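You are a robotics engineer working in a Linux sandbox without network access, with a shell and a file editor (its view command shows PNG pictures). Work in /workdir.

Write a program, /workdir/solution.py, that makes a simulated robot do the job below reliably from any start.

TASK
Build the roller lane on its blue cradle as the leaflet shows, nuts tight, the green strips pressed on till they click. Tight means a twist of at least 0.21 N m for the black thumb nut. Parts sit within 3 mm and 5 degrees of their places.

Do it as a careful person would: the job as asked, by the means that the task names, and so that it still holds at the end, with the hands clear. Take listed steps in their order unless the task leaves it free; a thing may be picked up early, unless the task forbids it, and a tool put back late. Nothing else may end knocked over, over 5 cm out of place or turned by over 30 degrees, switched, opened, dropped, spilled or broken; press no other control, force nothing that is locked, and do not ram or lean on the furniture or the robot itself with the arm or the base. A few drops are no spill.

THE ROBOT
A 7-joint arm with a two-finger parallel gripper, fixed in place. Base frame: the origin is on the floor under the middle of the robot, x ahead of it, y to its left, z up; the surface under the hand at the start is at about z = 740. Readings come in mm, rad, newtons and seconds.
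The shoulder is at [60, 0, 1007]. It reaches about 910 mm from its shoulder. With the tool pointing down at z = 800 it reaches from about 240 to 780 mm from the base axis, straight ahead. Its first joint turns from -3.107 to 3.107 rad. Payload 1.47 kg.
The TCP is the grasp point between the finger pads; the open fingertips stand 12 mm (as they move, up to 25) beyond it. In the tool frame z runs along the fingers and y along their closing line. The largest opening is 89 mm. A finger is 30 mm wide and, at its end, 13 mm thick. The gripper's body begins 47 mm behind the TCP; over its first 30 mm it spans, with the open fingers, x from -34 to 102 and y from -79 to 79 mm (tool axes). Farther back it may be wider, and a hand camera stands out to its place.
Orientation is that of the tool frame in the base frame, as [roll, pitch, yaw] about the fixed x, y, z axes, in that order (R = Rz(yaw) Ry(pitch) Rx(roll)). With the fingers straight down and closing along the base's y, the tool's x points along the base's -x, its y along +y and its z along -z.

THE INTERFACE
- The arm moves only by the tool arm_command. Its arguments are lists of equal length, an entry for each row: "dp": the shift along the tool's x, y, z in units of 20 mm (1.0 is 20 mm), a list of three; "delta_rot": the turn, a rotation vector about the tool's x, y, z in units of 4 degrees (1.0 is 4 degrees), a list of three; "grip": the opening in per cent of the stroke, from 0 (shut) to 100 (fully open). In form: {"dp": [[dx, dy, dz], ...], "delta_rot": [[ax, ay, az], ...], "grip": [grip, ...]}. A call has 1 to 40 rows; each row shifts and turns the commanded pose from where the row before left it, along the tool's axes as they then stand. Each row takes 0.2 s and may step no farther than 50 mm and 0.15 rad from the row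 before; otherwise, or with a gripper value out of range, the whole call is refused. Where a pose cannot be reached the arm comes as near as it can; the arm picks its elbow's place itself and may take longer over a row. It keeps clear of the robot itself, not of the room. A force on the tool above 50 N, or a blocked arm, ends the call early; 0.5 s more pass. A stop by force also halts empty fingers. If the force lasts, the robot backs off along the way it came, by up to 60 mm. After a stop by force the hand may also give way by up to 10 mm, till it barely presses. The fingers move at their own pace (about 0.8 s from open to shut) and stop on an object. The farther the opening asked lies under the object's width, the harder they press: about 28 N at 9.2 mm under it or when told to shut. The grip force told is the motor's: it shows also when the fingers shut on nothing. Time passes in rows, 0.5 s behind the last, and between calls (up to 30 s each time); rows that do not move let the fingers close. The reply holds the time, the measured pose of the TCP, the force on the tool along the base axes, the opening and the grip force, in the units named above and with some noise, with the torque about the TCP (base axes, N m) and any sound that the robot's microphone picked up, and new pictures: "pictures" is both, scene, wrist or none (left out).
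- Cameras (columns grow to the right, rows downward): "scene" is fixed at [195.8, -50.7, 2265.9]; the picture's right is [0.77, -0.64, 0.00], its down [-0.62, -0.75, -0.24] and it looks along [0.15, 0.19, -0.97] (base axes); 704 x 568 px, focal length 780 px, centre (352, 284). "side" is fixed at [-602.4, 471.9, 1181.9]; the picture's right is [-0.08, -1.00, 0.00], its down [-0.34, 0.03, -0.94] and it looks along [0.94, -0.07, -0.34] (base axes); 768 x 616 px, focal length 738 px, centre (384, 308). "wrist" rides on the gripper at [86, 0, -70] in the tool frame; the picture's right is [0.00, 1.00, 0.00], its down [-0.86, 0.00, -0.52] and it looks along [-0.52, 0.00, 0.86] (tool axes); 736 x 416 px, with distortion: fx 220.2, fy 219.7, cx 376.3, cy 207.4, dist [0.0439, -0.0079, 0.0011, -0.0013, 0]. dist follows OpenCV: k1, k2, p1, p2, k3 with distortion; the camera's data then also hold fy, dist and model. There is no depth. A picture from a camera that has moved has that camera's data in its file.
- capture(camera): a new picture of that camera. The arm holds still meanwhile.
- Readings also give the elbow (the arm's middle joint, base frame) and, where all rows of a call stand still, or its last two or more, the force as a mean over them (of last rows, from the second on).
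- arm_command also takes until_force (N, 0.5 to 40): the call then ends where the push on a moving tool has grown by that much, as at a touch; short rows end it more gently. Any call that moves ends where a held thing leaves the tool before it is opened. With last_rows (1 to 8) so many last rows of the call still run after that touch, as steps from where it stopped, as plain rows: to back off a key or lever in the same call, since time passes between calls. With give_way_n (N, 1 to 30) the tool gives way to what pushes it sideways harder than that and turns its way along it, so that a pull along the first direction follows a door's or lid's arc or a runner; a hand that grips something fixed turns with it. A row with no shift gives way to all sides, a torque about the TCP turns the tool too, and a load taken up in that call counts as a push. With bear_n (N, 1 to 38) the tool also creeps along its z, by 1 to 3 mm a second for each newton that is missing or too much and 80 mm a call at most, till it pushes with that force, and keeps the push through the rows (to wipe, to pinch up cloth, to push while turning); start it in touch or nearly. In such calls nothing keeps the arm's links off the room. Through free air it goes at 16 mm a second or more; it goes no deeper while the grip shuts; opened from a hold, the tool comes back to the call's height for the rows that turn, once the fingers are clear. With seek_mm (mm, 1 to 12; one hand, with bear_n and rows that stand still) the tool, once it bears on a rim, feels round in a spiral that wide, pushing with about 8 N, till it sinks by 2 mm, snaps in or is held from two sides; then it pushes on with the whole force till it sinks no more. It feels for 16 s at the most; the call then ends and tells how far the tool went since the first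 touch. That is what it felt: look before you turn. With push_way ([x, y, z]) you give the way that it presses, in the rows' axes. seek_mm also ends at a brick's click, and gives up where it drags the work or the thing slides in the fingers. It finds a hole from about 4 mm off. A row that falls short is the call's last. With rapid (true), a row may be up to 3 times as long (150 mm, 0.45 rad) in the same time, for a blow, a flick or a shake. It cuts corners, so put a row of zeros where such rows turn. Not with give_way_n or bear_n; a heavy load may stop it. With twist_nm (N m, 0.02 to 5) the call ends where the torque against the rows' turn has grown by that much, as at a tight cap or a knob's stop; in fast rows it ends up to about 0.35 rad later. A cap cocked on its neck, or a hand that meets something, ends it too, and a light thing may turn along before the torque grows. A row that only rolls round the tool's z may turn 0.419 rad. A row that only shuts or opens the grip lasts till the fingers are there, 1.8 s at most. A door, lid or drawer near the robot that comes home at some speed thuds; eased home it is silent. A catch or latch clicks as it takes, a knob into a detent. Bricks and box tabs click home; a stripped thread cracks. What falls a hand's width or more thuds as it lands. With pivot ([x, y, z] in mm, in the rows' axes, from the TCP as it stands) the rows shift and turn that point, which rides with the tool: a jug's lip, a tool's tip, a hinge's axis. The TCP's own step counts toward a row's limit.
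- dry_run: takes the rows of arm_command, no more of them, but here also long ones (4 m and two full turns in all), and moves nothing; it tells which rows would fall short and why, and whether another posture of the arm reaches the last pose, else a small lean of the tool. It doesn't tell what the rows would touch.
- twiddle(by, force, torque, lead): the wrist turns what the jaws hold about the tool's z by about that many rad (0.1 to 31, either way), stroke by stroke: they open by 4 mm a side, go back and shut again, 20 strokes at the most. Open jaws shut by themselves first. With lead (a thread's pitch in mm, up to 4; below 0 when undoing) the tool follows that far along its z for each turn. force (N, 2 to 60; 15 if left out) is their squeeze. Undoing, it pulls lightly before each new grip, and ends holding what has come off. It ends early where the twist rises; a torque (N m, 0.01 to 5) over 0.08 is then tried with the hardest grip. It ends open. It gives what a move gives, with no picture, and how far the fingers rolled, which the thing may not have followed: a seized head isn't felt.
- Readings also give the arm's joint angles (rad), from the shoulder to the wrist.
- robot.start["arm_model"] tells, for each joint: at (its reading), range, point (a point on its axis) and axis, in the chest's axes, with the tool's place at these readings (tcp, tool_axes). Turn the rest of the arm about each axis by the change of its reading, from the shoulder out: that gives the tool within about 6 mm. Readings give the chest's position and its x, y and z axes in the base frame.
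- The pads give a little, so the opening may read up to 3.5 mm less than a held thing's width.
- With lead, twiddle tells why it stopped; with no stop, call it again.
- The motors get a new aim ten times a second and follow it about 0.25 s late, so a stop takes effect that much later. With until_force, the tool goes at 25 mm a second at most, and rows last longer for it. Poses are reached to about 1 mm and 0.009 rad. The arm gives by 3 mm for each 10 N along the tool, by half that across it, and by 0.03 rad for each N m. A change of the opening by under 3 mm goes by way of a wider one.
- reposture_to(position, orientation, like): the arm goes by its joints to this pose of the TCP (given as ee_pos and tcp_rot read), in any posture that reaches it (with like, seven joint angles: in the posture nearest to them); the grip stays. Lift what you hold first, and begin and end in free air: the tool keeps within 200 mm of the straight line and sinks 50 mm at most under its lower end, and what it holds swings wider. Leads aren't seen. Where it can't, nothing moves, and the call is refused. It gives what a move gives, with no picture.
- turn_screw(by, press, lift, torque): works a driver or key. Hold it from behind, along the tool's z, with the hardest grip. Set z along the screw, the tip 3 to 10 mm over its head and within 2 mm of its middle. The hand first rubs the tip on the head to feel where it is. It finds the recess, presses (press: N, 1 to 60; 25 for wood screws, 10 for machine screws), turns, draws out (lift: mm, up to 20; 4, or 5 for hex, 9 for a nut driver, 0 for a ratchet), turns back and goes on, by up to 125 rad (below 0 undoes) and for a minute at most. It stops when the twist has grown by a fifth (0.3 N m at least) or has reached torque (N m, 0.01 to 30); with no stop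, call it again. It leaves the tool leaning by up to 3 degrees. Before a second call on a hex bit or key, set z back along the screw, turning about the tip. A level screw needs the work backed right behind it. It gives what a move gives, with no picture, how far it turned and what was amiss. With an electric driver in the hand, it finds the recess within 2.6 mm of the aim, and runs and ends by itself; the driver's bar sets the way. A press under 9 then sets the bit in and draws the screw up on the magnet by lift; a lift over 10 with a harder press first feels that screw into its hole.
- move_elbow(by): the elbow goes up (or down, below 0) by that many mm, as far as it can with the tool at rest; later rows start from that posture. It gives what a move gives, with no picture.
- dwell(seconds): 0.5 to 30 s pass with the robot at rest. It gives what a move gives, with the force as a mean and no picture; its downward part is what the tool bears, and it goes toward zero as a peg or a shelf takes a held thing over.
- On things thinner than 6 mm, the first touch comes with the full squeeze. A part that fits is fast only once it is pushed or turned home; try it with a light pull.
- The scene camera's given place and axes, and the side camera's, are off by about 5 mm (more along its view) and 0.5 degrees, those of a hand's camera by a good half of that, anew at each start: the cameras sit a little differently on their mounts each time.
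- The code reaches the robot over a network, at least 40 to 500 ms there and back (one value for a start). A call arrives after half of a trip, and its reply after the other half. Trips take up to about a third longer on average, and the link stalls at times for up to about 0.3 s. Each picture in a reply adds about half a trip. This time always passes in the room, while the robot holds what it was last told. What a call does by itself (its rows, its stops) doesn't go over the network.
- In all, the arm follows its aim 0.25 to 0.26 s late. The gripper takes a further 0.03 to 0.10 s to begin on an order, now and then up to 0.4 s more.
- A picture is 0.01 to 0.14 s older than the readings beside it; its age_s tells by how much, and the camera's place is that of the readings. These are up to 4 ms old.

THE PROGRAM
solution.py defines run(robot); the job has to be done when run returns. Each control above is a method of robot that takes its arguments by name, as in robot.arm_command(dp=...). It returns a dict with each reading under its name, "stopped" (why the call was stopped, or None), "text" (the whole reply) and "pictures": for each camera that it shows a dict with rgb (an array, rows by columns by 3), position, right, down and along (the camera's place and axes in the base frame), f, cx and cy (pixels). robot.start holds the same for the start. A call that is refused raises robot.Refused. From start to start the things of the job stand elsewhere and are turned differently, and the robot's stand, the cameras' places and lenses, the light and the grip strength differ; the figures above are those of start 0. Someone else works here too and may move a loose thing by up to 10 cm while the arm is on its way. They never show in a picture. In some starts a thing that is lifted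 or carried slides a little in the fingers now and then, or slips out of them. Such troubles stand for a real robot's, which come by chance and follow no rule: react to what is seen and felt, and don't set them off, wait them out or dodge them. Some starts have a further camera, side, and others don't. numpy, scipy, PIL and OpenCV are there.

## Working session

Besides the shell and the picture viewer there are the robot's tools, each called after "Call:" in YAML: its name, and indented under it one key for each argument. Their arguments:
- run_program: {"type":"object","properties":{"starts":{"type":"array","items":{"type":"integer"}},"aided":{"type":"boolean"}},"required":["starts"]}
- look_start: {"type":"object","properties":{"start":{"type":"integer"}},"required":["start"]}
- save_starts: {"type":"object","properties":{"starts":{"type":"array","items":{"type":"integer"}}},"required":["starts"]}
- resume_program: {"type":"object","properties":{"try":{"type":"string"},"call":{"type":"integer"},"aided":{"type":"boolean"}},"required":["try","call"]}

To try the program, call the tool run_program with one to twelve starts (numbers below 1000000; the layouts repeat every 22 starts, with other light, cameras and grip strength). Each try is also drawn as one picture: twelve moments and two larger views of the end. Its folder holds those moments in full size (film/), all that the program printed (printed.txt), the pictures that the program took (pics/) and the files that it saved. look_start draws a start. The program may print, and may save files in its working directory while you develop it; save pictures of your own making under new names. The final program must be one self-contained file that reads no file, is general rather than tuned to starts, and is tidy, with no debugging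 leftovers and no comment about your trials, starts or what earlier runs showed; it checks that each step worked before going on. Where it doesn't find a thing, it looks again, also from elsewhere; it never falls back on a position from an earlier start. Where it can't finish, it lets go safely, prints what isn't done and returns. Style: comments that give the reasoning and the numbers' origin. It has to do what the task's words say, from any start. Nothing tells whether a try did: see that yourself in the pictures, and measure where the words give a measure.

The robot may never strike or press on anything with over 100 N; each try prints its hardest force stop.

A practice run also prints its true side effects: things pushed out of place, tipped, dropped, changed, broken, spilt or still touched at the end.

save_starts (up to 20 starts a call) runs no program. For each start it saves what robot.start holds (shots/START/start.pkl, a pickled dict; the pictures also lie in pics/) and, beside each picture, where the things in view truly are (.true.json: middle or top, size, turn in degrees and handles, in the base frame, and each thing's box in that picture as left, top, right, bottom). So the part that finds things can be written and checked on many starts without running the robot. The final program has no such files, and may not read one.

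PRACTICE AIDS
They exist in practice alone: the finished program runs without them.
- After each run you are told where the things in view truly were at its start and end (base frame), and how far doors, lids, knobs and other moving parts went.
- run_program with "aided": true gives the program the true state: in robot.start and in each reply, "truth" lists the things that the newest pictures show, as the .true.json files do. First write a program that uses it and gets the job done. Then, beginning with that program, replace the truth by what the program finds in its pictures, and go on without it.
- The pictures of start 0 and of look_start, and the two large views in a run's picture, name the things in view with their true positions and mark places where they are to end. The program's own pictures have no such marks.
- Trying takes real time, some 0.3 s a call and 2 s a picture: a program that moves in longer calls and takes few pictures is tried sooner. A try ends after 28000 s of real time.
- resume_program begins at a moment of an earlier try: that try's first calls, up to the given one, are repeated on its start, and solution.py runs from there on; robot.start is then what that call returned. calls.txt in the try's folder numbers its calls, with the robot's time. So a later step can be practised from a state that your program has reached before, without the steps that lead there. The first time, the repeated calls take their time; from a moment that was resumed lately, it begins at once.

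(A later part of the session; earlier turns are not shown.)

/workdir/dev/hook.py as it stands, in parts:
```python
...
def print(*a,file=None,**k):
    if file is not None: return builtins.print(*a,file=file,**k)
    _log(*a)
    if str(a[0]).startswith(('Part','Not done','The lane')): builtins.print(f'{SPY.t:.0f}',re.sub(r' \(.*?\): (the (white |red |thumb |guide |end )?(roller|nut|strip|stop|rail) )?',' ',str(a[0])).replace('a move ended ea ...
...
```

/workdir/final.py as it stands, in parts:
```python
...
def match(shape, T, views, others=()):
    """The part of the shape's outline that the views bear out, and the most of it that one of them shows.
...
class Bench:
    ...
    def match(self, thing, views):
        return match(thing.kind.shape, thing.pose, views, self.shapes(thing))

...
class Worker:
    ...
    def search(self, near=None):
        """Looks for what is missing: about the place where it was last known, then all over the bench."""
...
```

```bash
cd /workdir; sed -n 43,76p runs/027_start242/log.txt | cut -c1-220; grep -E "#(8[4-9]|9[0-3]|12[4-9]|13[0-9]|14[0-6]) " runs/027_start242/moves.txt | cut -c1-260
```

```text
159 #67 p25 PICK white roller [-154.3   -5.6   10.9] y133.4 p-0.0 r-0.0
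172 #75 p28   measure 3 white roller [-154.4   -5.4   11. ] y133.4 p-0.0 r-0.0 m0.91 moved 0.3  err[-0.4  0.9 -0. ] yaw 0.3 tilt 66 
172 #75 p28   follow 3 tray [-292.6   62.9   -1.1] y0.1 p-0.0 r-0.1 m0.41 moved 0.2 
178 #79 p29   follow 1 white roller [-152.5   -7.4   11. ] y133.4 p-0.0 r-0.0 m0.83 moved 2.8  err[-3.2  0.8 -0. ] yaw 0.3 tilt 66 
178 #79 p29   measure 4 white roller [-154.5   -5.3   10.9] y133.4 p-0.0 r-0.0 m0.84 moved 0.1  err[-0.3  0.9 -0.1] yaw 0.3 tilt 66 
188 #86 p29   feel False [-154.6   -4.7   31.2] y133.4 p0.1 r0.2 F [-0.6, 0.9, -0.1] M [0.0, 0.02, -0.03]
188 #86 p29 PUT DOWN [320. -20.  11.] y90.0 p-0.0 r0.0
200 #90 p29   feel True [319.2 -18.8  64.7] y90.2 p-0.2 r0.0 F [1.1, 0.2, -0.5] M [0.01, 0.0, 0.01]
Part 1 (rail): the hand met something on its way down.
205 #93 p29 SEARCH [570.4  24.2 844.1]
214 #100 p32   follow 3 tray [-293.9   62.4   -1.2] y0.1 p-0.2 r-0.1 m0.44 moved 1.4 
214 #100 p32 discover 3 False 0s missing {'white roller': 1}
214 #100 p32   guesses white roller [(np.float64(0.77), '[314.9 -21.1  11.7] y91.7 p-0.0 r-0.1'), (np.float64(0.12), '[182.7 167.5  56.9] y88.7 p-4.9 r0.0'), (np.float64(0.1), '[199.3 146.3  56.2] y-3.3 p0.1 r-0.0')]
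226 #106 p35   guesses white roller [(np.float64(0.73), '[314.9 -21.2  11.5] y91.7 p0.0 r-0.1'), (np.float64(0.06), '[316.2 -91.3  29.4] y92.5 p-4.6 r0.1'), (np.float64(0.04), '[ 277.3 -111.2   65.9] y1.1 p-2.9 r0.1')]
226 #106 p35 discover 3 True 4s missing {}
       white roller [314.9 -21.2  11.5] y91.7 p0.0 r-0.1
238 #112 p38   follow 3 cradle [ 2.4 -1.6 -1. ] y0.1 p0.2 r-0.1 m0.74 moved 0.1  err[-1.  -0.9 -0.5] yaw 0.0 tilt 0 
238 #112 p38 ==== STEP 1 rail
238 #112 p38 PICK rail [  2.3 157.3  -0.3] y0.2 p-0.0 r0.1
248 #120 p41   measure 3 rail [  2.3 157.5  -0.4] y0.2 p0.1 r0.0 m0.98 moved 0.2  err[-0.3 -0.5 -0.4] yaw 0.1 tilt 0 
248 #120 p41   follow 3 tray [-292.9   62.9   -1.2] y0.1 p-0.1 r-0.1 m0.66 moved 1.1 
255 #124 p42   follow 1 rail [  2.1 157.5  -0.3] y0.1 p0.1 r0.1 m0.97 moved 0.2  err[-0.6 -0.5 -0.4] yaw 0.0 tilt 0 
255 #124 p42   measure 4 rail [  2.3 157.5  -0.4] y0.2 p0.1 r0.0 m0.97 moved 0.0  err[-0.3 -0.5 -0.4] yaw 0.1 tilt 0 
264 #128 p42   feel False [  1.5 157.5  20.9] y0.2 p0.1 r-0.1 F [-0.3, -0.4, 0.8] M [-0.02, -0.02, -0.02]
268 #131 p42   feel False [ 3.2 76.8 49.6] y0.1 p0.2 r-0.2 F [-1.7, -2.2, 5.7] M [0.03, 0.06, 0.02]
268 #132 p43   cradle match 0.71 share 0.46
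274 #137 p43   feel True [ 2.8 75.9 45.9] y0.1 p0.2 r-1.0 F [-2.6, -1.3, 4.0] M [0.06, 0.05, 0.08]
Part 1 (rail): a move ended early (it fell short).
280 #142 p43 PUT DOWN [  2.3 157.5  -0.4] y0.2 p0.1 r0.0
285 #144 p43   feel True [  2.5 166.   24.5] y0.0 p0.1 r1.0 F [-1.1, -1.0, 0.3] M [-0.09, 0.0, 0.0]
Part 1 (rail): the hand met something on its way down.
287 #145 p43 PUT DOWN [  2.3 157.5  -0.4] y0.2 p0.1 r0.0
292 #147 p43   feel True [  2.4 166.2  24.6] y0.0 p-0.1 r1.1 F [0.1, 0.0, -0.5] M [0.1, 0.12, 0.03]
Part 1 (rail): the hand met something on its way down.
185.2 #84 arm_ n=9 {'until_force': 6} p=[246.3, 369.3, 767.6] F=[-0.3, -0.6, -0.5] M=[0.0, 0.01, -0.02] w=33.9 q3=0.13 q7=-0.41 
186.6 #85 arm_ n=1  p=[246.3, 369.6, 767.7] F=[-0.2, 0.5, -0.1] M=[0.02, 0.01, 0.0] w=21.5 q3=0.13 q7=-0.41 
188.4 #86 arm_ n=5 {'until_force': 9} p=[246.5, 370.1, 788.0] F=[-0.6, 0.9, -0.1] M=[0.0, 0.02, -0.03] w=21.5 q3=0.14 q7=-0.42 
190.0 #87 arm_ n=3  p=[245.5, 369.0, 863.0] F=[-0.5, -0.1, 0.5] M=[0.01, -0.03, 0.02] w=21.5 q3=0.15 q7=-0.44 
195.6 #88 arm_ n=20  p=[570.3, 23.4, 861.8] F=[-0.1, 0.1, -1.2] M=[0.02, 0.0, 0.0] w=21.5 q3=-0.40 q7=-0.84 
196.6 #89 arm_ n=1  p=[570.1, 24.0, 847.2] F=[-0.4, 0.3, -0.6] M=[0.01, -0.01, -0.01] w=21.5 q3=-0.39 q7=-0.85 
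199.8 #90 arm_ n=25 {'until_force': 6} p=[570.8, 24.5, 821.0] F=[1.1, 0.2, -0.5] M=[0.01, 0.0, 0.01] w=0.0 q3=-0.38 q7=-0.87 ['stopped in row 13: the held thing left the tool; the commanded pose is now the measured one']
201.6 #91 arm_ n=5  p=[570.3, 24.1, 860.9] F=[-0.2, -0.7, 0.2] M=[0.01, -0.02, 0.01] w=0.0 q3=-0.39 q7=-0.84 
203.0 #92 arm_ n=1  p=[570.4, 24.1, 860.9] F=[0.5, -0.8, 0.2] M=[0.01, -0.01, 0.01] w=28.1 q3=-0.39 q7=-0.84 
204.6 #93 arm_ n=4  p=[570.6, 24.0, 891.2] F=[0.5, -0.8, -0.1] M=[0.01, -0.02, -0.02] w=28.1 q3=-0.40 q7=-0.82 
255.3 #124 capture 42
257.5 #125 arm_ n=1  p=[451.4, 352.9, 803.0] F=[-0.6, 0.2, -1.0] M=[0.01, 0.0, -0.01] w=20.9 q3=-0.16 q7=1.45 
260.9 #126 arm_ n=13 {'until_force': 6} p=[452.2, 352.3, 771.3] F=[0.5, -0.2, 0.1] M=[0.0, -0.03, -0.01] w=20.9 q3=-0.15 q7=1.44 
262.3 #127 arm_ n=1  p=[452.2, 352.3, 771.4] F=[-0.5, 0.1, -0.6] M=[-0.02, -0.04, -0.05] w=2.7 q3=-0.15 q7=1.44 
264.1 #128 arm_ n=5 {'until_force': 9} p=[451.4, 352.5, 792.7] F=[-0.3, -0.4, 0.8] M=[-0.02, -0.02, -0.02] w=3.9 q3=-0.15 q7=1.45 
265.3 #129 arm_ n=2  p=[450.9, 352.2, 821.3] F=[-1.0, -0.8, -1.2] M=[-0.01, 0.01, -0.02] w=2.9 q3=-0.16 q7=1.46 
266.9 #130 arm_ n=4  p=[396.2, 295.0, 822.8] F=[0.1, -0.1, 2.1] M=[0.11, 0.04, 0.02] w=3.5 q3=-0.18 q7=1.47 
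267.9 #131 arm_ n=1 {'until_force': 6} p=[395.4, 294.5, 821.5] F=[-1.7, -2.2, 5.7] M=[0.03, 0.06, 0.02] w=3.5 q3=-0.18 q7=1.48 
267.9 #132 capture 43
269.4 #133 arm_ n=1  p=[393.3, 292.3, 816.9] F=[-6.1, -6.9, 9.0] M=[-0.05, 0.14, 0.05] w=4.4 q3=-0.17 q7=1.48 
270.4 #134 arm_ n=1  p=[394.7, 294.2, 817.4] F=[-7.5, -9.1, 9.9] M=[-0.02, 0.2, 0.07] w=4.4 q3=-0.17 q7=1.48 
271.4 #135 arm_ n=1  p=[394.7, 294.2, 817.3] F=[-8.9, -10.7, 11.6] M=[-0.29, 0.03, -0.03] w=4.4 q3=-0.17 q7=1.48 
272.3 #136 arm_ n=1  p=[394.7, 294.3, 817.2] F=[-8.3, -10.9, 12.0] M=[-0.22, 0.12, 0.02] w=4.4 q3=-0.17 q7=1.48 
273.9 #137 arm_ n=40 {'until_force': 5} p=[394.8, 294.5, 818.2] F=[-2.6, -1.3, 4.0] M=[0.06, 0.05, 0.08] w=4.4 q3=-0.17 q7=1.48 ['stopped in row 4: the force on the tool changed by as much as was asked; the commanded pose now lies on the ro']
274.9 #138 arm_ n=1  p=[393.7, 293.4, 816.0] F=[-5.4, -3.9, 8.0] M=[0.0, 0.01, 0.04] w=4.4 q3=-0.17 q7=1.48 
275.9 #139 arm_ n=1  p=[393.1, 291.8, 814.4] F=[-2.6, 0.0, 4.1] M=[0.1, 0.05, 0.12] w=4.4 q3=-0.17 q7=1.48 
276.9 #140 arm_ n=1  p=[393.2, 291.7, 814.2] F=[-6.5, -6.3, 7.7] M=[-0.02, 0.13, 0.03] w=4.4 q3=-0.17 q7=1.48 
277.9 #141 arm_ n=1  p=[393.2, 291.5, 813.3] F=[-12.0, -10.1, 10.0] M=[-0.26, 0.1, -0.03] w=4.9 q3=-0.17 q7=1.48 
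279.7 #142 arm_ n=5  p=[397.1, 296.0, 852.0] F=[0.0, -0.9, -2.1] M=[-0.02, -0.01, 0.04] w=2.6 q3=-0.17 q7=1.49 
281.5 #143 arm_ n=4  p=[455.4, 357.2, 821.4] F=[0.2, -0.8, -2.0] M=[-0.05, 0.01, 0.02] w=2.6 q3=-0.14 q7=1.46 
285.1 #144 arm_ n=13 {'until_force': 6} p=[457.7, 357.5, 795.8] F=[-1.1, -1.0, 0.3] M=[-0.09, 0.0, 0.0] w=2.6 q3=-0.14 q7=1.46 ['stopped in row 13: the force on the tool changed by as much as was asked; the commanded pose now lies on the r']
286.9 #145 arm_ n=5  p=[456.2, 356.3, 835.4] F=[-0.2, -0.5, -1.9] M=[-0.02, 0.04, 0.01] w=2.6 q3=-0.14 q7=1.47 
287.9 #146 arm_ n=1  p=[457.0, 356.8, 822.4] F=[-1.0, 0.0, -1.7] M=[-0.02, 0.03, 0.04] w=2.6 q3=-0.14 q7=1.46 
```

```bash
cd /workdir; grep -n "STEP\|Part\|CHAOS\|SEARCH\|PICK\|PUT" runs/027_start243/log.txt | head -90 | cut -c1-150
```

```text
24:55 #27 p12 ==== STEP 1 rail
25:55 #27 p12 PICK white roller [-156.5   16.5   11.3] y70.6 p-0.0 r-0.1
31:109 #43 p16 PUT DOWN [200. 175.  11.] y90.0 p0.0 r-0.0
35:124 #51 p17 PICK rail [-19.  163.1   0.3] y-5.4 p0.0 r0.3
45:Part 1 (rail): a move ended early (it fell short).
46:167 #87 p22 PUT DOWN [-18.9 163.1   0.4] y-5.4 p0.1 r0.1
48:Part 1 (rail): the hand met something on its way down.
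49:174 #90 p22 PUT DOWN [-18.9 163.1   0.4] y-5.4 p0.1 r0.1
50:180 #93 p22 ######## CHAOS rail [-18.7 166.9  20.2] y-5.4 p0.1 r0.4
54:196 #107 p26 ==== STEP 1 rail
55:196 #107 p26 PICK rail [-18.9 161.4  20. ] y-5.3 p0.2 r0.3
66:246 #140 p34 ==== STEP 2 rail
67:246 #140 p34 PICK rail [-18.2 241.7  -0.2] y-1.1 p-0.0 r0.2
73:276 #159 p38 ######## CHAOS rail [  9.9 161.3  63.7] y-49.3 p-0.1 r0.1
74:Part 2 (rail): a move ended early (chaos rail).
75:280 #162 p38 SEARCH [594.5  28.3 860.1]
83:330 #181 p47 ==== STEP 2 rail
84:330 #181 p47 PICK rail [ -6.6 196.6   0.3] y-25.0 p0.1 r0.3
97:385 #216 p55 ==== STEP 3 thumb nut
98:385 #216 p55 PICK thumb nut [268.4 -54.3   0.6] y0.0 p0.1 r-0.0
114:552 #295 p63 ==== STEP 4 thumb nut
115:552 #295 p63 PICK thumb nut [297.1 238.8   0.6] y-0.0 p0.0 r-0.0
127:687 #368 p71 ==== STEP 5 thumb nut
128:687 #368 p71 PICK thumb nut [478.4  50.9   0.8] y0.0 p0.1 r-0.0
133:717 #387 p75 ######## CHAOS thumb nut [102.3 -78.1  55.4] y-119.7 p-0.0 r0.3
135:Part 5 (thumb nut): the hand met something on its way down.
136:722 #390 p75 SEARCH [360.2 -72.  857.2]
143:752 #409 p84 ==== STEP 5 thumb nut
148:856 #457 p87 ==== STEP 6 thumb nut
149:856 #457 p87 PICK thumb nut [480.8 155.1   0.7] y0.0 p0.0 r-0.0
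154:886 #478 p91 ######## CHAOS thumb nut [ 70.9 100.6  82.3] y-98.2 p-0.0 r0.2
155:Part 6 (thumb nut): a move ended early (chaos thumb nut).
156:891 #481 p91 SEARCH [539.8 -39.2 882.1]
164:923 #500 p100 ==== STEP 6 thumb nut
165:923 #500 p100 PICK thumb nut [-88.2 142.    9.7] y-8.1 p-79.6 r-0.0
182:1081 #577 p108 ==== STEP 7 white roller
183:1081 #577 p108 PICK white roller [-224.4  139.5   21.9] y89.8 p-0.2 r-0.0
187:1095 #589 p112 SEARCH [577.7 255.  761.8]
194:Part 7 (white roller): the white roller was not under the hand.
196:1122 #609 p121 ==== STEP 7 white roller
197:1122 #609 p121 PICK white roller [-224.2  140.1   22.2] y89.8 p0.3 r-0.0
208:1169 #642 p129 ==== STEP 8 white roller
209:1169 #642 p129 PICK white roller [-273.2 -106.8   11.1] y3.0 p-0.1 r-0.0
219:1217 #672 p137 ==== STEP 9 white roller
220:1217 #672 p137 PICK white roller [200.4 175.2  11.8] y89.8 p0.3 r0.1
231:1268 #705 p145 ==== STEP 10 white roller
232:1268 #705 p145 PICK white roller [-435.3  -31.    11. ] y138.7 p-0.1 r-0.0
238:1297 #724 p149 ######## CHAOS white roller [-291.8  -20.9   90.8] y122.0 p-0.1 r0.2
239:Part 10 (white roller): a move ended early (chaos white roller).
240:1301 #727 p149 SEARCH [418.2 319.1 870.5]
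248:1329 #746 p158 ==== STEP 10 white roller
249:1329 #746 p158 PICK white roller [-458.1  140.7   10.8] y75.6 p-0.0 r-0.1
261:1382 #780 p166 ==== STEP 11 red roller
262:1382 #780 p166 PICK red roller [-330.3  240.6   10.7] y172.6 p-0.1 r0.0
274:1437 #814 p174 ==== STEP 12 white roller
275:1437 #814 p174 PICK white roller [-351.8  -21.2   28.8] y125.4 p-12.9 r-0.1
282:1470 #835 p178 ######## CHAOS white roller [-55.2  -6.4  94.1] y100.2 p-3.3 r-0.1
283:Part 12 (white roller): a move ended early (chaos white roller).
284:1474 #838 p178 SEARCH [431.4  84.6 873.2]
298:1545 #879 p198 ==== STEP 12 white roller
299:1545 #879 p198 SEARCH None
305:1579 #896 p206 PICK white roller [-316.6  158.4   20. ] y169.3 p1.0 r0.0
319:1651 #938 p214 ==== STEP 13 white roller
320:1651 #938 p214 SEARCH None
326:Part 13 (white roller): no white roller was found.
328:1694 #961 p225 ==== STEP 13 white roller
329:1694 #961 p225 SEARCH None
335:Part 13 (white roller): no white roller was found.
337:1739 #984 p236 ==== STEP 13 white roller
338:1739 #984 p236 SEARCH None
344:Part 13 (white roller): no white roller was found.
346:1784 #1007 p247 SEARCH None
352:1818 #1024 p255 ==== STEP 13 white roller
353:1818 #1024 p255 SEARCH None
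359:Part 13 (white roller): no white roller was found.
361:1866 #1047 p266 ==== STEP 13 white roller
362:1866 #1047 p266 SEARCH None
368:Part 13 (white roller): no white roller was found.
370:1910 #1070 p277 SEARCH None
376:1943 #1087 p285 ==== STEP 13 white roller
377:1943 #1087 p285 SEARCH None
383:Part 13 (white roller): no white roller was found.
385:1992 #1110 p296 ==== STEP 13 white roller
386:1992 #1110 p296 SEARCH None
392:Part 13 (white roller): no white roller was found.
394:2038 #1135 p308 ==== STEP 13 white roller
395:2038 #1135 p308 SEARCH None
401:Part 13 (white roller): no white roller was found.
403:2083 #1158 p319 ==== STEP 13 white roller
404:2083 #1158 p319 SEARCH None
```

```bash
cd /workdir; sed -n 35,65p runs/027_start243/log.txt | cut -c1-200; grep -E "#(6[4-9]|7[0-9]|8[0-9]) " runs/027_start243/moves.txt | cut -c1-200
```

```text
124 #51 p17 PICK rail [-19.  163.1   0.3] y-5.4 p0.0 r0.3
134 #60 p20   measure 3 rail [-18.9 163.1   0.3] y-5.4 p0.1 r0.2 m0.97 moved 0.2  err[0.4 0.6 0. ] yaw -0.2 tilt 0 
134 #60 p20   follow 3 tray [-294.    68.2   -0.4] y-0.2 p-0.1 r-0.1 m0.68 moved 0.3 
140 #64 p21   follow 1 rail [-19.  163.2   0.4] y-5.4 p0.1 r0.2 m0.95 moved 0.2  err[0.2 0.7 0.1] yaw -0.2 tilt 0 
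140 #64 p21   measure 4 rail [-18.9 163.1   0.4] y-5.4 p0.1 r0.1 m0.97 moved 0.1  err[0.3 0.6 0.1] yaw -0.2 tilt 0 
148 #68 p21   feel False [-18.6 164.2  21. ] y-5.6 p-0.1 r0.1 F [-0.7, -0.2, 0.5] M [0.02, 0.0, -0.01]
152 #71 p21   feel False [ 2.4 80.5 51.8] y-0.5 p0.1 r-0.0 F [-3.6, 0.1, 6.3] M [0.01, -0.03, -0.02]
152 #72 p22   cradle match 0.67 share 0.50
157 #77 p22   feel True [ 1.  81.3 48.6] y-0.5 p0.2 r-0.6 F [-2.8, 0.0, 4.6] M [0.27, 0.03, 0.1]
163 #83 p22   feel True [ 1.6 79.  46.3] y-0.4 p0.1 r-1.6 F [-3.4, -0.5, 6.0] M [0.05, 0.0, -0.11]
Part 1 (rail): a move ended early (it fell short).
167 #87 p22 PUT DOWN [-18.9 163.1   0.4] y-5.4 p0.1 r0.1
172 #89 p22   feel True [-18.4 166.3  23.7] y-5.3 p0.2 r0.5 F [-0.5, -0.2, 1.6] M [-0.32, 0.01, -0.06]
Part 1 (rail): the hand met something on its way down.
174 #90 p22 PUT DOWN [-18.9 163.1   0.4] y-5.4 p0.1 r0.1
180 #93 p22 ######## CHAOS rail [-18.7 166.9  20.2] y-5.4 p0.1 r0.4
180 #93 p22   feel True [-18.7 166.9  20.2] y-5.4 p0.1 r0.4 F [-0.5, -0.4, -0.4] M [0.01, -0.04, 0.02]
185 #99 p23   feel True [-18.9 161.4  20. ] y-5.3 p0.2 r0.3 F [-1.6, 0.7, 2.2] M [-0.4, 0.07, -0.13]
196 #107 p26   follow 3 cradle [ 1.1  2.2 -0. ] y-0.2 p0.2 r-0.0 m0.66 moved 0.2  err[0.6 0.8 0.3] yaw -0.0 tilt 0 
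196 #107 p26 ==== STEP 1 rail
196 #107 p26 PICK rail [-18.9 161.4  20. ] y-5.3 p0.2 r0.3
207 #115 p29   measure 3 rail [-18.3 162.4   0.4] y-5.3 p0.1 r0.2 m0.95 moved 19.6  err[1.  1.  0.1] yaw -0.1 tilt 0 
207 #115 p29   follow 3 tray [-293.8   68.4   -0.4] y-0.2 p-0.0 r-0.0 m0.67 moved 0.3 
213 #119 p30   follow 1 rail [-18.2 162.3   0.4] y-5.3 p0.1 r0.2 m0.98 moved 0.2  err[1.1 0.8 0.1] yaw -0.1 tilt 0 
213 #119 p30   measure 4 rail [-18.3 162.4   0.4] y-5.3 p0.1 r0.2 m0.96 moved 0.1  err[0.9 0.9 0.1] yaw -0.1 tilt 0 
221 #123 p30   feel False [-19.  162.7  19.7] y-5.3 p0.2 r0.1 F [-0.9, -0.1, -2.5] M [0.01, 0.06, 0.0]
224 #126 p30   feel False [ 0.5 80.8 47.6] y-0.4 p0.1 r0.1 F [-1.0, 0.1, -1.6] M [-0.03, 0.03, -0.01]
224 #127 p31   cradle match 0.64 share 0.49
235 #132 p31   feel True [ 1.1 81.3 16.3] y-0.3 p0.2 r0.2 F [-0.7, -0.2, -0.4] M [-0.2, 0.02, -0.01]
246 #140 p34   follow 3 cradle [1.3 2.3 0.1] y-0.2 p0.1 r0.0 m0.73 moved 0.3  err[0.9 0.9 0.3] yaw -0.0 tilt 0 
246 #140 p34   measure 3 rail [ 1.5 82.1 16.5] y-0.2 p0.1 r0.1 m0.97 moved 1.1  err[0.9 0.6 0.2] yaw -0.0 tilt 0 
140.4 #64 capture 21
142.2 #65 arm_ n=1  p=[572.0, 52.2, 803.8] F=[-0.3, -0.1, -0.4] M=[0.02, 0.02, -0.01] w=20.3 q3=0.21 q7=-1.29 
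145.4 #66 arm_ n=13 {'until_force': 6} p=[572.7, 52.5, 772.6] F=[-0.4, 0.9, 0.3] M=[-0.02, 0.02, 0.02] w=20.3 q3=0.20 q7=-1.27 
146.5 #67 arm_ n=1  p=[572.5, 52.5, 772.6] F=[-0.4, 0.6, -0.3] M=[-0.07, 0.03, -0.03] w=2.9 q3=0.20 q7=-1.27 
148.2 #68 arm_ n=5 {'until_force': 9} p=[573.2, 52.3, 793.3] F=[-0.7, -0.2, 0.5] M=[0.02, 0.0, -0.01] w=2.9 q3=0.21 q7=-1.28 
149.3 #69 arm_ n=2  p=[572.3, 52.7, 822.2] F=[0.9, 0.4, -1.6] M=[0.01, 0.0, 0.0] w=2.9 q3=0.22 q7=-1.30 
150.7 #70 arm_ n=4  p=[489.9, 28.3, 824.5] F=[-1.3, -1.0, 2.2] M=[-0.15, -0.03, -0.11] w=3.1 q3=0.24 q7=-1.47 
151.6 #71 arm_ n=1 {'until_force': 6} p=[489.5, 28.3, 824.1] F=[-3.6, 0.1, 6.3] M=[0.01, -0.03, -0.02] w=3.8 q3=0.24 q7=-1.47 
151.6 #72 capture 22
152.8 #73 arm_ n=1  p=[488.0, 28.6, 820.1] F=[-8.8, -1.0, 10.6] M=[-0.1, 0.09, -0.01] w=3.7 q3=0.24 q7=-1.47 
153.7 #74 arm_ n=1  p=[488.3, 28.6, 820.1] F=[-10.8, -1.9, 12.5] M=[0.13, 0.15, 0.02] w=3.7 q3=0.24 q7=-1.47 
154.6 #75 arm_ n=1  p=[488.7, 28.8, 820.4] F=[-14.4, -3.1, 14.9] M=[-0.07, 0.21, 0.06] w=3.7 q3=0.24 q7=-1.46 
155.5 #76 arm_ n=1  p=[491.3, 29.9, 821.4] F=[-12.2, -1.0, 14.4] M=[-0.29, 0.21, -0.01] w=3.7 q3=0.24 q7=-1.46 
157.2 #77 arm_ n=40 {'until_force': 5} p=[490.7, 29.8, 821.2] F=[-2.8, 0.0, 4.6] M=[0.27, 0.03, 0.1] w=3.7 q3=0.24 q7=-1.46 ['stopped in row 5: the force on the tool changed by as much as was asked; t
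158.1 #78 arm_ n=1  p=[489.3, 29.8, 819.3] F=[-8.2, -0.1, 11.8] M=[0.0, 0.07, 0.02] w=3.7 q3=0.24 q7=-1.46 
158.9 #79 arm_ n=1  p=[487.2, 29.5, 817.1] F=[-4.8, 2.1, 6.5] M=[-0.02, -0.06, -0.09] w=4.5 q3=0.24 q7=-1.46 
159.8 #80 arm_ n=1  p=[487.3, 29.2, 817.0] F=[-9.0, 2.8, 10.7] M=[-0.17, 0.11, -0.02] w=4.5 q3=0.24 q7=-1.46 
160.7 #81 arm_ n=1  p=[487.7, 29.1, 817.3] F=[-15.7, 2.3, 14.2] M=[0.21, 0.27, 0.15] w=4.5 q3=0.24 q7=-1.46 
161.6 #82 arm_ n=1  p=[488.2, 29.0, 817.6] F=[-20.6, 1.0, 17.2] M=[0.12, 0.4, 0.03] w=4.5 q3=0.24 q7=-1.46 
162.9 #83 arm_ n=40 {'until_force': 5} p=[488.9, 29.1, 819.3] F=[-3.4, -0.5, 6.0] M=[0.05, 0.0, -0.11] w=4.1 q3=0.24 q7=-1.47 ['stopped in row 3: the force on the tool changed by as much as was asked;
163.8 #84 arm_ n=1  p=[488.6, 29.0, 818.7] F=[-6.0, 0.1, 8.3] M=[-0.03, -0.01, 0.1] w=4.1 q3=0.24 q7=-1.46 
164.8 #85 arm_ n=2  p=[480.6, 30.7, 814.5] F=[-0.6, -0.5, 1.5] M=[0.05, 0.0, -0.02] w=4.1 q3=0.24 q7=-1.46 
165.7 #86 arm_ n=1  p=[484.9, 30.8, 816.7] F=[-12.1, -0.4, 9.6] M=[0.15, 0.13, 0.09] w=4.1 q3=0.24 q7=-1.46 
167.4 #87 arm_ n=5  p=[487.0, 30.6, 854.1] F=[0.9, 0.2, -1.6] M=[0.0, 0.02, 0.0] w=3.0 q3=0.25 q7=-1.49 
168.9 #88 arm_ n=4  p=[575.4, 50.7, 820.0] F=[0.5, -0.1, -1.5] M=[0.0, 0.0, -0.02] w=3.0 q3=0.22 q7=-1.30 
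172.4 #89 arm_ n=13 {'until_force': 6} p=[575.1, 52.0, 795.7] F=[-0.5, -0.2, 1.6] M=[-0.32, 0.01, -0.06] w=3.0 q3=0.21 q7=-1.28 ['stopped in row 13: the force on the tool changed by as much as was ask
```

```bash
cd /workdir; cat > tmp/railw.py <<'E'
import re,glob
# for all rail picks in runs 023..027: opening readings from the shut to the release
for d in sorted(glob.glob('runs/02[3-7]*')):
    L=open(d+'/log.txt').read().split('\n'); M={}
    for l in open(d+'/moves.txt'):
        m=re.search(r'#(\d+) .* w=([\d.]+)',l)
        if m: M[int(m[1])]=float(m[2])
    for l in L:
        m=re.match(r'\d+ #(\d+) p\d+ PICK rail',l)
        if m:
            n=int(m[1]); ws=[M[k] for k in range(n,n+45) if k in M]
            i=next((i for i,w in enumerate(ws) if 1<w<6 and i>5),None)
            if i is None: continue
            out=[]
            for w in ws[i:]:
                if w>7 or w<1: break
                out.append(w)
            if max(out)>3.25: print(d[5:],n,out[:16])
E
python3 tmp/railw.py
```

```text
023_start222 54 [2.7, 2.7, 2.7, 2.7, 2.7, 2.7, 2.7, 3.4, 3.0, 3.0]
026_start231 88 [2.8, 2.8, 3.7]
027_start238 170 [2.9, 5.8]
027_start242 112 [2.7, 3.9, 2.9, 3.5, 3.5, 4.4, 4.4, 4.4, 4.4, 4.4, 4.4, 4.4, 4.4, 4.9, 2.6, 2.6]
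027_start243 51 [2.9, 2.9, 2.9, 3.1, 3.8, 3.7, 3.7, 3.7, 3.7, 3.7, 3.7, 4.5, 4.5, 4.5, 4.5, 4.1]
```

```bash
cd /workdir; grep -n "STEP\|Part\|CHAOS\|SEARCH\|PICK\|PUT" runs/027_start241/log.txt | sed -n '18,75p' | cut -c1-150
```

```text
129:754 #388 p69 ==== STEP 6 thumb nut
130:754 #388 p69 PICK thumb nut [284.5  73.4  -0.1] y0.0 p-0.1 r-0.0
143:882 #458 p77 ==== STEP 7 white roller
144:882 #458 p77 PICK white roller [-226.8  135.2   22.5] y90.3 p-0.1 r0.0
150:905 #477 p81 ######## CHAOS white roller [-226.1  135.1   76. ] y90.2 p0.2 r-0.3
151:Part 7 (white roller): a move ended early (chaos white roller).
152:910 #480 p81 SEARCH [526.9 255.3 855.7]
160:940 #499 p90 ==== STEP 7 white roller
161:940 #499 p90 PICK white roller [-225.2  135.5   22.1] y90.0 p0.1 r-0.0
172:982 #532 p98 ==== STEP 8 white roller
173:982 #532 p98 PICK white roller [-364.9  134.    22.3] y89.6 p1.0 r0.0
184:1028 #565 p106 ==== STEP 9 white roller
185:1028 #565 p106 PICK white roller [-404.2  -38.6   18.6] y11.6 p11.4 r-0.2
204:Part 9 (white roller): the white roller does not go into its seat.
205:1132 #634 p111 PUT DOWN [-401.6  -40.    18.6] y11.7 p8.9 r-0.3
210:1159 #651 p115 ==== STEP 9 white roller
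211:1159 #651 p115 PICK white roller [335.9  55.3  11.3] y-90.2 p-0.0 r-0.1
216:1191 #672 p119 ######## CHAOS white roller [15.8  7.4 90.4] y-90.0 p0.2 r0.0
217:Part 9 (white roller): a move ended early (chaos white roller).
218:1195 #675 p119 SEARCH [397.5  12.7 871. ]
226:1223 #694 p128 ==== STEP 9 white roller
227:1223 #694 p128 PICK white roller [74.9 -0.2 39.6] y85.5 p27.6 r-0.3
237:1267 #727 p136 ==== STEP 10 white roller
238:1267 #727 p136 PICK white roller [-447.3  136.3   11.6] y150.0 p0.1 r0.0
255:1358 #784 p144 ==== STEP 11 red roller
256:1358 #784 p144 PICK red roller [322.3 253.7  10.7] y89.7 p0.0 r0.1
262:Part 11 (red roller): a move ended early (stopped in row 1: the held thing left the tool; the commanded pose is now the measured one).
263:1386 #803 p147 SEARCH [ 643.3 -294.7  885. ]
270:1412 #820 p155 ==== STEP 11 red roller
271:1412 #820 p155 PICK red roller [319.6 255.7  10.3] y89.6 p0.0 r0.1
281:1456 #849 p162 ==== STEP 12 white roller
282:1456 #849 p162 PICK white roller [-401.7  -39.5   17.5] y11.7 p8.9 r-0.3
301:Part 12 (white roller): the white roller does not go into its seat.
302:1556 #909 p167 PUT DOWN [-401.9  -39.9   18.6] y12.0 p9.2 r-0.4
307:1584 #926 p171 ==== STEP 12 white roller
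308:1584 #926 p171 PICK white roller [-401.5  -39.9   19. ] y12.0 p9.3 r-0.4
316:1613 #947 p175 ######## CHAOS white roller [-124.2  -23.9   93.5] y-48.3 p3.9 r-0.1
317:Part 12 (white roller): a move ended early (chaos white roller).
318:1618 #950 p175 SEARCH [367.  152.2 873.3]
325:1645 #969 p184 ==== STEP 12 white roller
326:1645 #969 p184 PICK white roller [-184.2   13.3   18.7] y143.2 p6.7 r-0.3
345:Part 12 (white roller): the white roller does not go into its seat.
346:1758 #1041 p189 PUT DOWN [-181.9   11.8   18.9] y143.2 p6.8 r-0.3
348:Part 12 (white roller): the hand met something on its way down.
349:1767 #1045 p189 PUT DOWN [-181.9   11.8   18.9] y143.2 p6.8 r-0.3
351:Part 12 (white roller): the hand met something on its way down.
352:1773 #1048 p189 PUT DOWN [-181.9   11.8   18.9] y143.2 p6.8 r-0.3
354:Part 12 (white roller): the hand met something on its way down.
355:1779 #1051 p189 PUT DOWN [-181.9   11.8   18.9] y143.2 p6.8 r-0.3
357:Part 12 (white roller): the hand met something on its way down.
358:1785 #1054 p189 PUT DOWN [-181.9   11.8   18.9] y143.2 p6.8 r-0.3
360:Part 12 (white roller): the hand met something on its way down.
361:1792 #1057 p189 PUT DOWN [-181.9   11.8   18.9] y143.2 p6.8 r-0.3
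363:Part 12 (white roller): the hand met something on its way down.
364:1798 #1060 p189 PUT DOWN [-181.9   11.8   18.9] y143.2 p6.8 r-0.3
366:Part 12 (white roller): the hand met something on its way down.
367:1804 #1063 p189 PUT DOWN [-181.9   11.8   18.9] y143.2 p6.8 r-0.3
369:Part 12 (white roller): the hand met something on its way down.
```

```bash
cd /workdir; sed -n '185,207p;282,303p;326,348p' runs/027_start241/log.txt | cut -c1-190
```

```text
1028 #565 p106 PICK white roller [-404.2  -38.6   18.6] y11.6 p11.4 r-0.2
1037 #573 p109   measure 3 white roller [-401.6  -39.9   18.8] y11.9 p9.2 r-0.3 m0.83 moved 2.9  err[ 1.8 -0.5  0. ] yaw -0.3 tilt 16 
1037 #573 p109   follow 3 tray [-292.5   63.4    0.3] y-0.5 p0.1 r0.0 m0.32 moved 1.1 
1037 #573 p109   plan white roller [-14.    0.   17.5] dir [0.0, -0.0, -1.0] 29 cost 2.3 roll -45 0.1s
1042 #577 p110   follow 1 white roller [-398.   -39.2   18.8] y11.7 p9.2 r-0.3 m0.84 moved 3.6  err[ 5.3 -0.6 -0.6] yaw -0.5 tilt 16 
1042 #577 p110   measure 4 white roller [-401.6  -40.    18.6] y11.7 p8.9 r-0.3 m0.85 moved 0.3  err[ 1.7 -0.6 -0.2] yaw -0.5 tilt 16 
1050 #582 p110   feel False [-401.8  -40.4   39. ] y11.6 p8.7 r-0.2 F [-0.3, -0.3, -1.0] M [0.01, 0.01, 0.0]
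1057 #585 p110   feel False [-58.4  -4.4  67.4] y-89.8 p0.0 r0.3 F [0.6, -0.2, -0.3] M [0.0, -0.02, 0.02]
1057 #586 p111   slide [0. 0. 2.] -2 deg planned  err[2.  0.1 0.2] yaw 0.0 tilt 18 
1057 #586 p111   cradle match 0.58 share 0.42
1064 #589 p111   feel True [-59.1  -3.4  49.4] y-89.7 p0.2 r0.1 F [0.1, 1.5, 0.3] M [0.04, -0.03, -0.02]
1073 #595 p111   feel True [-59.8  -4.3  47.2] y-89.9 p0.2 r0.1 F [-0.7, 0.5, 0.0] M [0.01, -0.02, -0.08]
1081 #600 p111   feel True [-59.2  -1.9  49. ] y-89.8 p0.1 r0.1 F [-0.6, 2.3, 0.4] M [0.06, 0.0, 0.02]
1088 #604 p111   feel True [-59.9  -4.8  47. ] y-90.1 p0.4 r0.0 F [-0.7, 1.1, -0.5] M [-0.01, 0.04, -0.04]
1096 #609 p111   feel True [-59.6  -2.1  48.4] y-89.9 p0.0 r-0.0 F [-0.8, 0.5, 1.7] M [0.0, -0.01, 0.0]
1106 #615 p111   feel True [-59.9  -5.2  45.1] y-90.0 p0.1 r-0.0 F [-0.1, 0.2, -1.5] M [-0.02, 0.01, -0.02]
1115 #621 p111   feel True [-59.8  -1.3  48.6] y-89.9 p0.0 r-0.0 F [0.4, 0.3, 0.7] M [0.02, -0.04, 0.04]
1124 #627 p111   feel True [-59.5  -6.9  48.1] y-90.1 p0.3 r-0.1 F [0.0, 0.6, 0.4] M [0.01, 0.02, -0.02]
1131 #633 p111   feel True [-58.   -0.6  57.2] y-89.6 p-0.1 r0.3 F [-0.5, 0.7, 0.6] M [-0.03, 0.0, -0.01]
Part 9 (white roller): the white roller does not go into its seat.
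1132 #634 p111 PUT DOWN [-401.6  -40.    18.6] y11.7 p8.9 r-0.3
1143 #637 p111   feel False [-401.9  -35.1   37.2] y11.7 p8.9 r-0.3 F [0.2, 0.0, -0.3] M [0.05, 0.02, 0.01]
1143 #638 p112   slide [-1.5  0.   0. ] 0 deg planned  err[ 1.2 -0.7 -1.5] yaw -0.5 tilt 19 
1456 #849 p162 PICK white roller [-401.7  -39.5   17.5] y11.7 p8.9 r-0.3
1468 #857 p165   measure 3 white roller [-401.8  -39.8   18.9] y12.2 p9.3 r-0.4 m0.73 moved 1.4  err[ 2.5 -0.7 -0.1] yaw -0.0 tilt 16 
1468 #857 p165   follow 3 tray [-292.7   63.3    0.4] y-0.5 p0.1 r-0.0 m0.36 moved 3.8 
1468 #857 p165   plan white roller [-14.    0.   17.5] dir [0.0, 0.0, -1.0] 29 cost 2.3 roll -45 0.1s
1473 #861 p166   follow 1 white roller [-398.2  -39.1   18.8] y11.8 p9.3 r-0.4 m0.80 moved 3.7  err[ 6.2 -0.7 -0.8] yaw -0.4 tilt 16 
1473 #861 p166   measure 4 white roller [-401.9  -39.9   18.6] y12.0 p9.2 r-0.4 m0.78 moved 0.2  err[ 2.4 -0.7 -0.3] yaw -0.2 tilt 16 
1482 #866 p166   feel False [-402.9  -39.4   38. ] y12.1 p9.2 r-0.3 F [0.0, 0.0, -0.1] M [-0.01, 0.0, -0.05]
1490 #869 p166   feel False [60.7 -3.4 68.3] y-89.7 p0.3 r0.3 F [0.6, 0.1, 0.0] M [0.0, 0.04, -0.03]
1490 #870 p167   slide [0.  0.  1.5] -1 deg planned  err[2.4 0.1 0.2] yaw 0.1 tilt 14 
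1490 #870 p167   cradle match 0.77 share 0.32
1496 #873 p167   feel True [60.6 -2.8 51.5] y-89.7 p0.3 r0.3 F [0.0, 0.4, 0.4] M [0.06, -0.01, 0.02]
1504 #878 p167   feel True [60.5 -4.1 49.9] y-89.6 p0.3 r0.3 F [-1.8, 1.4, 1.2] M [0.04, 0.01, 0.02]
1512 #884 p167   feel True [60.8 -2.6 51.3] y-89.6 p0.2 r0.3 F [1.2, 2.2, 0.9] M [0.06, -0.05, 0.09]
1519 #887 p167   feel True [59.8 -4.8 48.2] y-89.8 p0.3 r0.3 F [0.1, 0.6, -0.8] M [0.02, -0.01, -0.06]
1525 #890 p167   feel True [60.5 -1.4 51.3] y-89.5 p0.0 r0.3 F [0.1, 1.2, 0.4] M [0.0, -0.06, 0.01]
1533 #895 p167   feel True [60.1 -5.9 47.8] y-90.0 p0.3 r0.1 F [0.4, -0.5, -0.5] M [0.01, 0.01, -0.03]
1542 #901 p167   feel True [60.3 -0.7 51.4] y-89.8 p0.0 r0.0 F [-0.4, 0.3, 0.1] M [0.0, -0.05, 0.03]
1548 #905 p167   feel True [61.1 -6.1 49.7] y-89.9 p0.1 r0.0 F [1.0, 0.6, 0.5] M [0.03, 0.05, -0.03]
1554 #908 p167   feel True [60.1 -0.7 51.2] y-89.7 p0.2 r0.0 F [-0.7, -0.6, -0.1] M [0.01, 0.01, -0.04]
Part 12 (white roller): the white roller does not go into its seat.
1556 #909 p167 PUT DOWN [-401.9  -39.9   18.6] y12.0 p9.2 r-0.4
1567 #912 p167   feel False [-402.3  -40.5   39.7] y11.9 p9.2 r-0.1 F [-1.0, 0.9, -0.3] M [0.0, -0.02, 0.04]
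1645 #969 p184 PICK white roller [-184.2   13.3   18.7] y143.2 p6.7 r-0.3
1656 #977 p187   measure 3 white roller [-181.9   11.8   19. ] y143.2 p6.7 r-0.3 m0.65 moved 2.8  err[13.1 -0.   1.1] yaw 0.0 tilt 141 
1656 #977 p187   follow 3 tray [-292.7   63.4    0.4] y-0.4 p0.0 r-0.1 m0.46 moved 0.3 
1656 #977 p187   plan white roller [ 8.6 -0.  23.3] dir [-0.34, 0.0, -0.94] 34 cost 3.3 roll -21 1.1s
1662 #981 p188   follow 1 white roller [-185.5   14.5   18.9] y143.1 p6.7 r-0.3 m0.64 moved 4.5  err[17.5  0.1  0.6] yaw -0.1 tilt 141 
1662 #981 p188   measure 4 white roller [-181.9   11.8   18.9] y143.2 p6.8 r-0.3 m0.63 moved 0.1  err[13.1  0.   1. ] yaw -0.0 tilt 141 
1670 #986 p188   feel False [-181.6   12.3   38.4] y143.3 p6.9 r-0.2 F [0.3, 0.7, -0.8] M [0.01, -0.01, -0.02]
1676 #989 p188   feel False [61.4 -3.6 69. ] y90.4 p-0.1 r-0.0 F [0.1, -0.6, -0.1] M [0.02, 0.02, 0.02]
1676 #990 p189   slide [ 0.  0. -1.] -4 deg planned  err[12.4  0.1  0.9] yaw -0.9 tilt 141 
1676 #990 p189   cradle match 0.52 share 0.30
1685 #995 p189   feel True [60.5 -2.4 48.3] y90.2 p-0.5 r0.0 F [0.0, -0.1, 0.6] M [-0.01, 0.02, -0.03]
1692 #998 p189   feel True [60.9 -1.  48.1] y90.0 p-0.2 r-0.2 F [-0.5, 0.6, 0.8] M [0.03, 0.05, -0.03]
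1701 #1004 p189   feel True [60.6 -2.6 48.5] y90.1 p-0.2 r-0.2 F [0.5, 1.6, 1.1] M [0.06, 0.03, -0.07]
1710 #1010 p189   feel True [60.7 -0.8 47.8] y90.0 p-0.5 r-0.1 F [0.2, 1.3, 0.8] M [0.01, 0.02, -0.04]
1720 #1016 p189   feel True [60.3 -3.5 48. ] y90.0 p-0.7 r-0.1 F [0.7, -0.2, 0.7] M [0.02, -0.01, -0.03]
1729 #1022 p189   feel True [60.6 -0.6 48.1] y90.2 p-0.4 r-0.0 F [1.0, 2.0, 0.1] M [-0.01, 0.06, -0.07]
1738 #1028 p189   feel True [61.5 -4.5 49.1] y90.2 p-0.4 r-0.0 F [0.0, 0.9, 1.0] M [0.01, 0.02, -0.03]
1747 #1034 p189   feel True [60.4  0.7 47.2] y90.2 p-0.4 r-0.0 F [1.1, 0.4, 1.8] M [0.0, 0.11, -0.02]
1757 #1040 p189   feel True [60.9 -5.1 49. ] y90.2 p-0.3 r-0.0 F [0.3, 0.4, 1.2] M [0.04, 0.07, -0.06]
Part 12 (white roller): the white roller does not go into its seat.
1758 #1041 p189 PUT DOWN [-181.9   11.8   18.9] y143.2 p6.8 r-0.3
1766 #1044 p189   feel True [-182.4   16.5   53.3] y143.0 p6.9 r-0.2 F [-0.1, 3.3, 0.5] M [0.01, 0.06, -0.07]
Part 12 (white roller): the hand met something on its way down.
```

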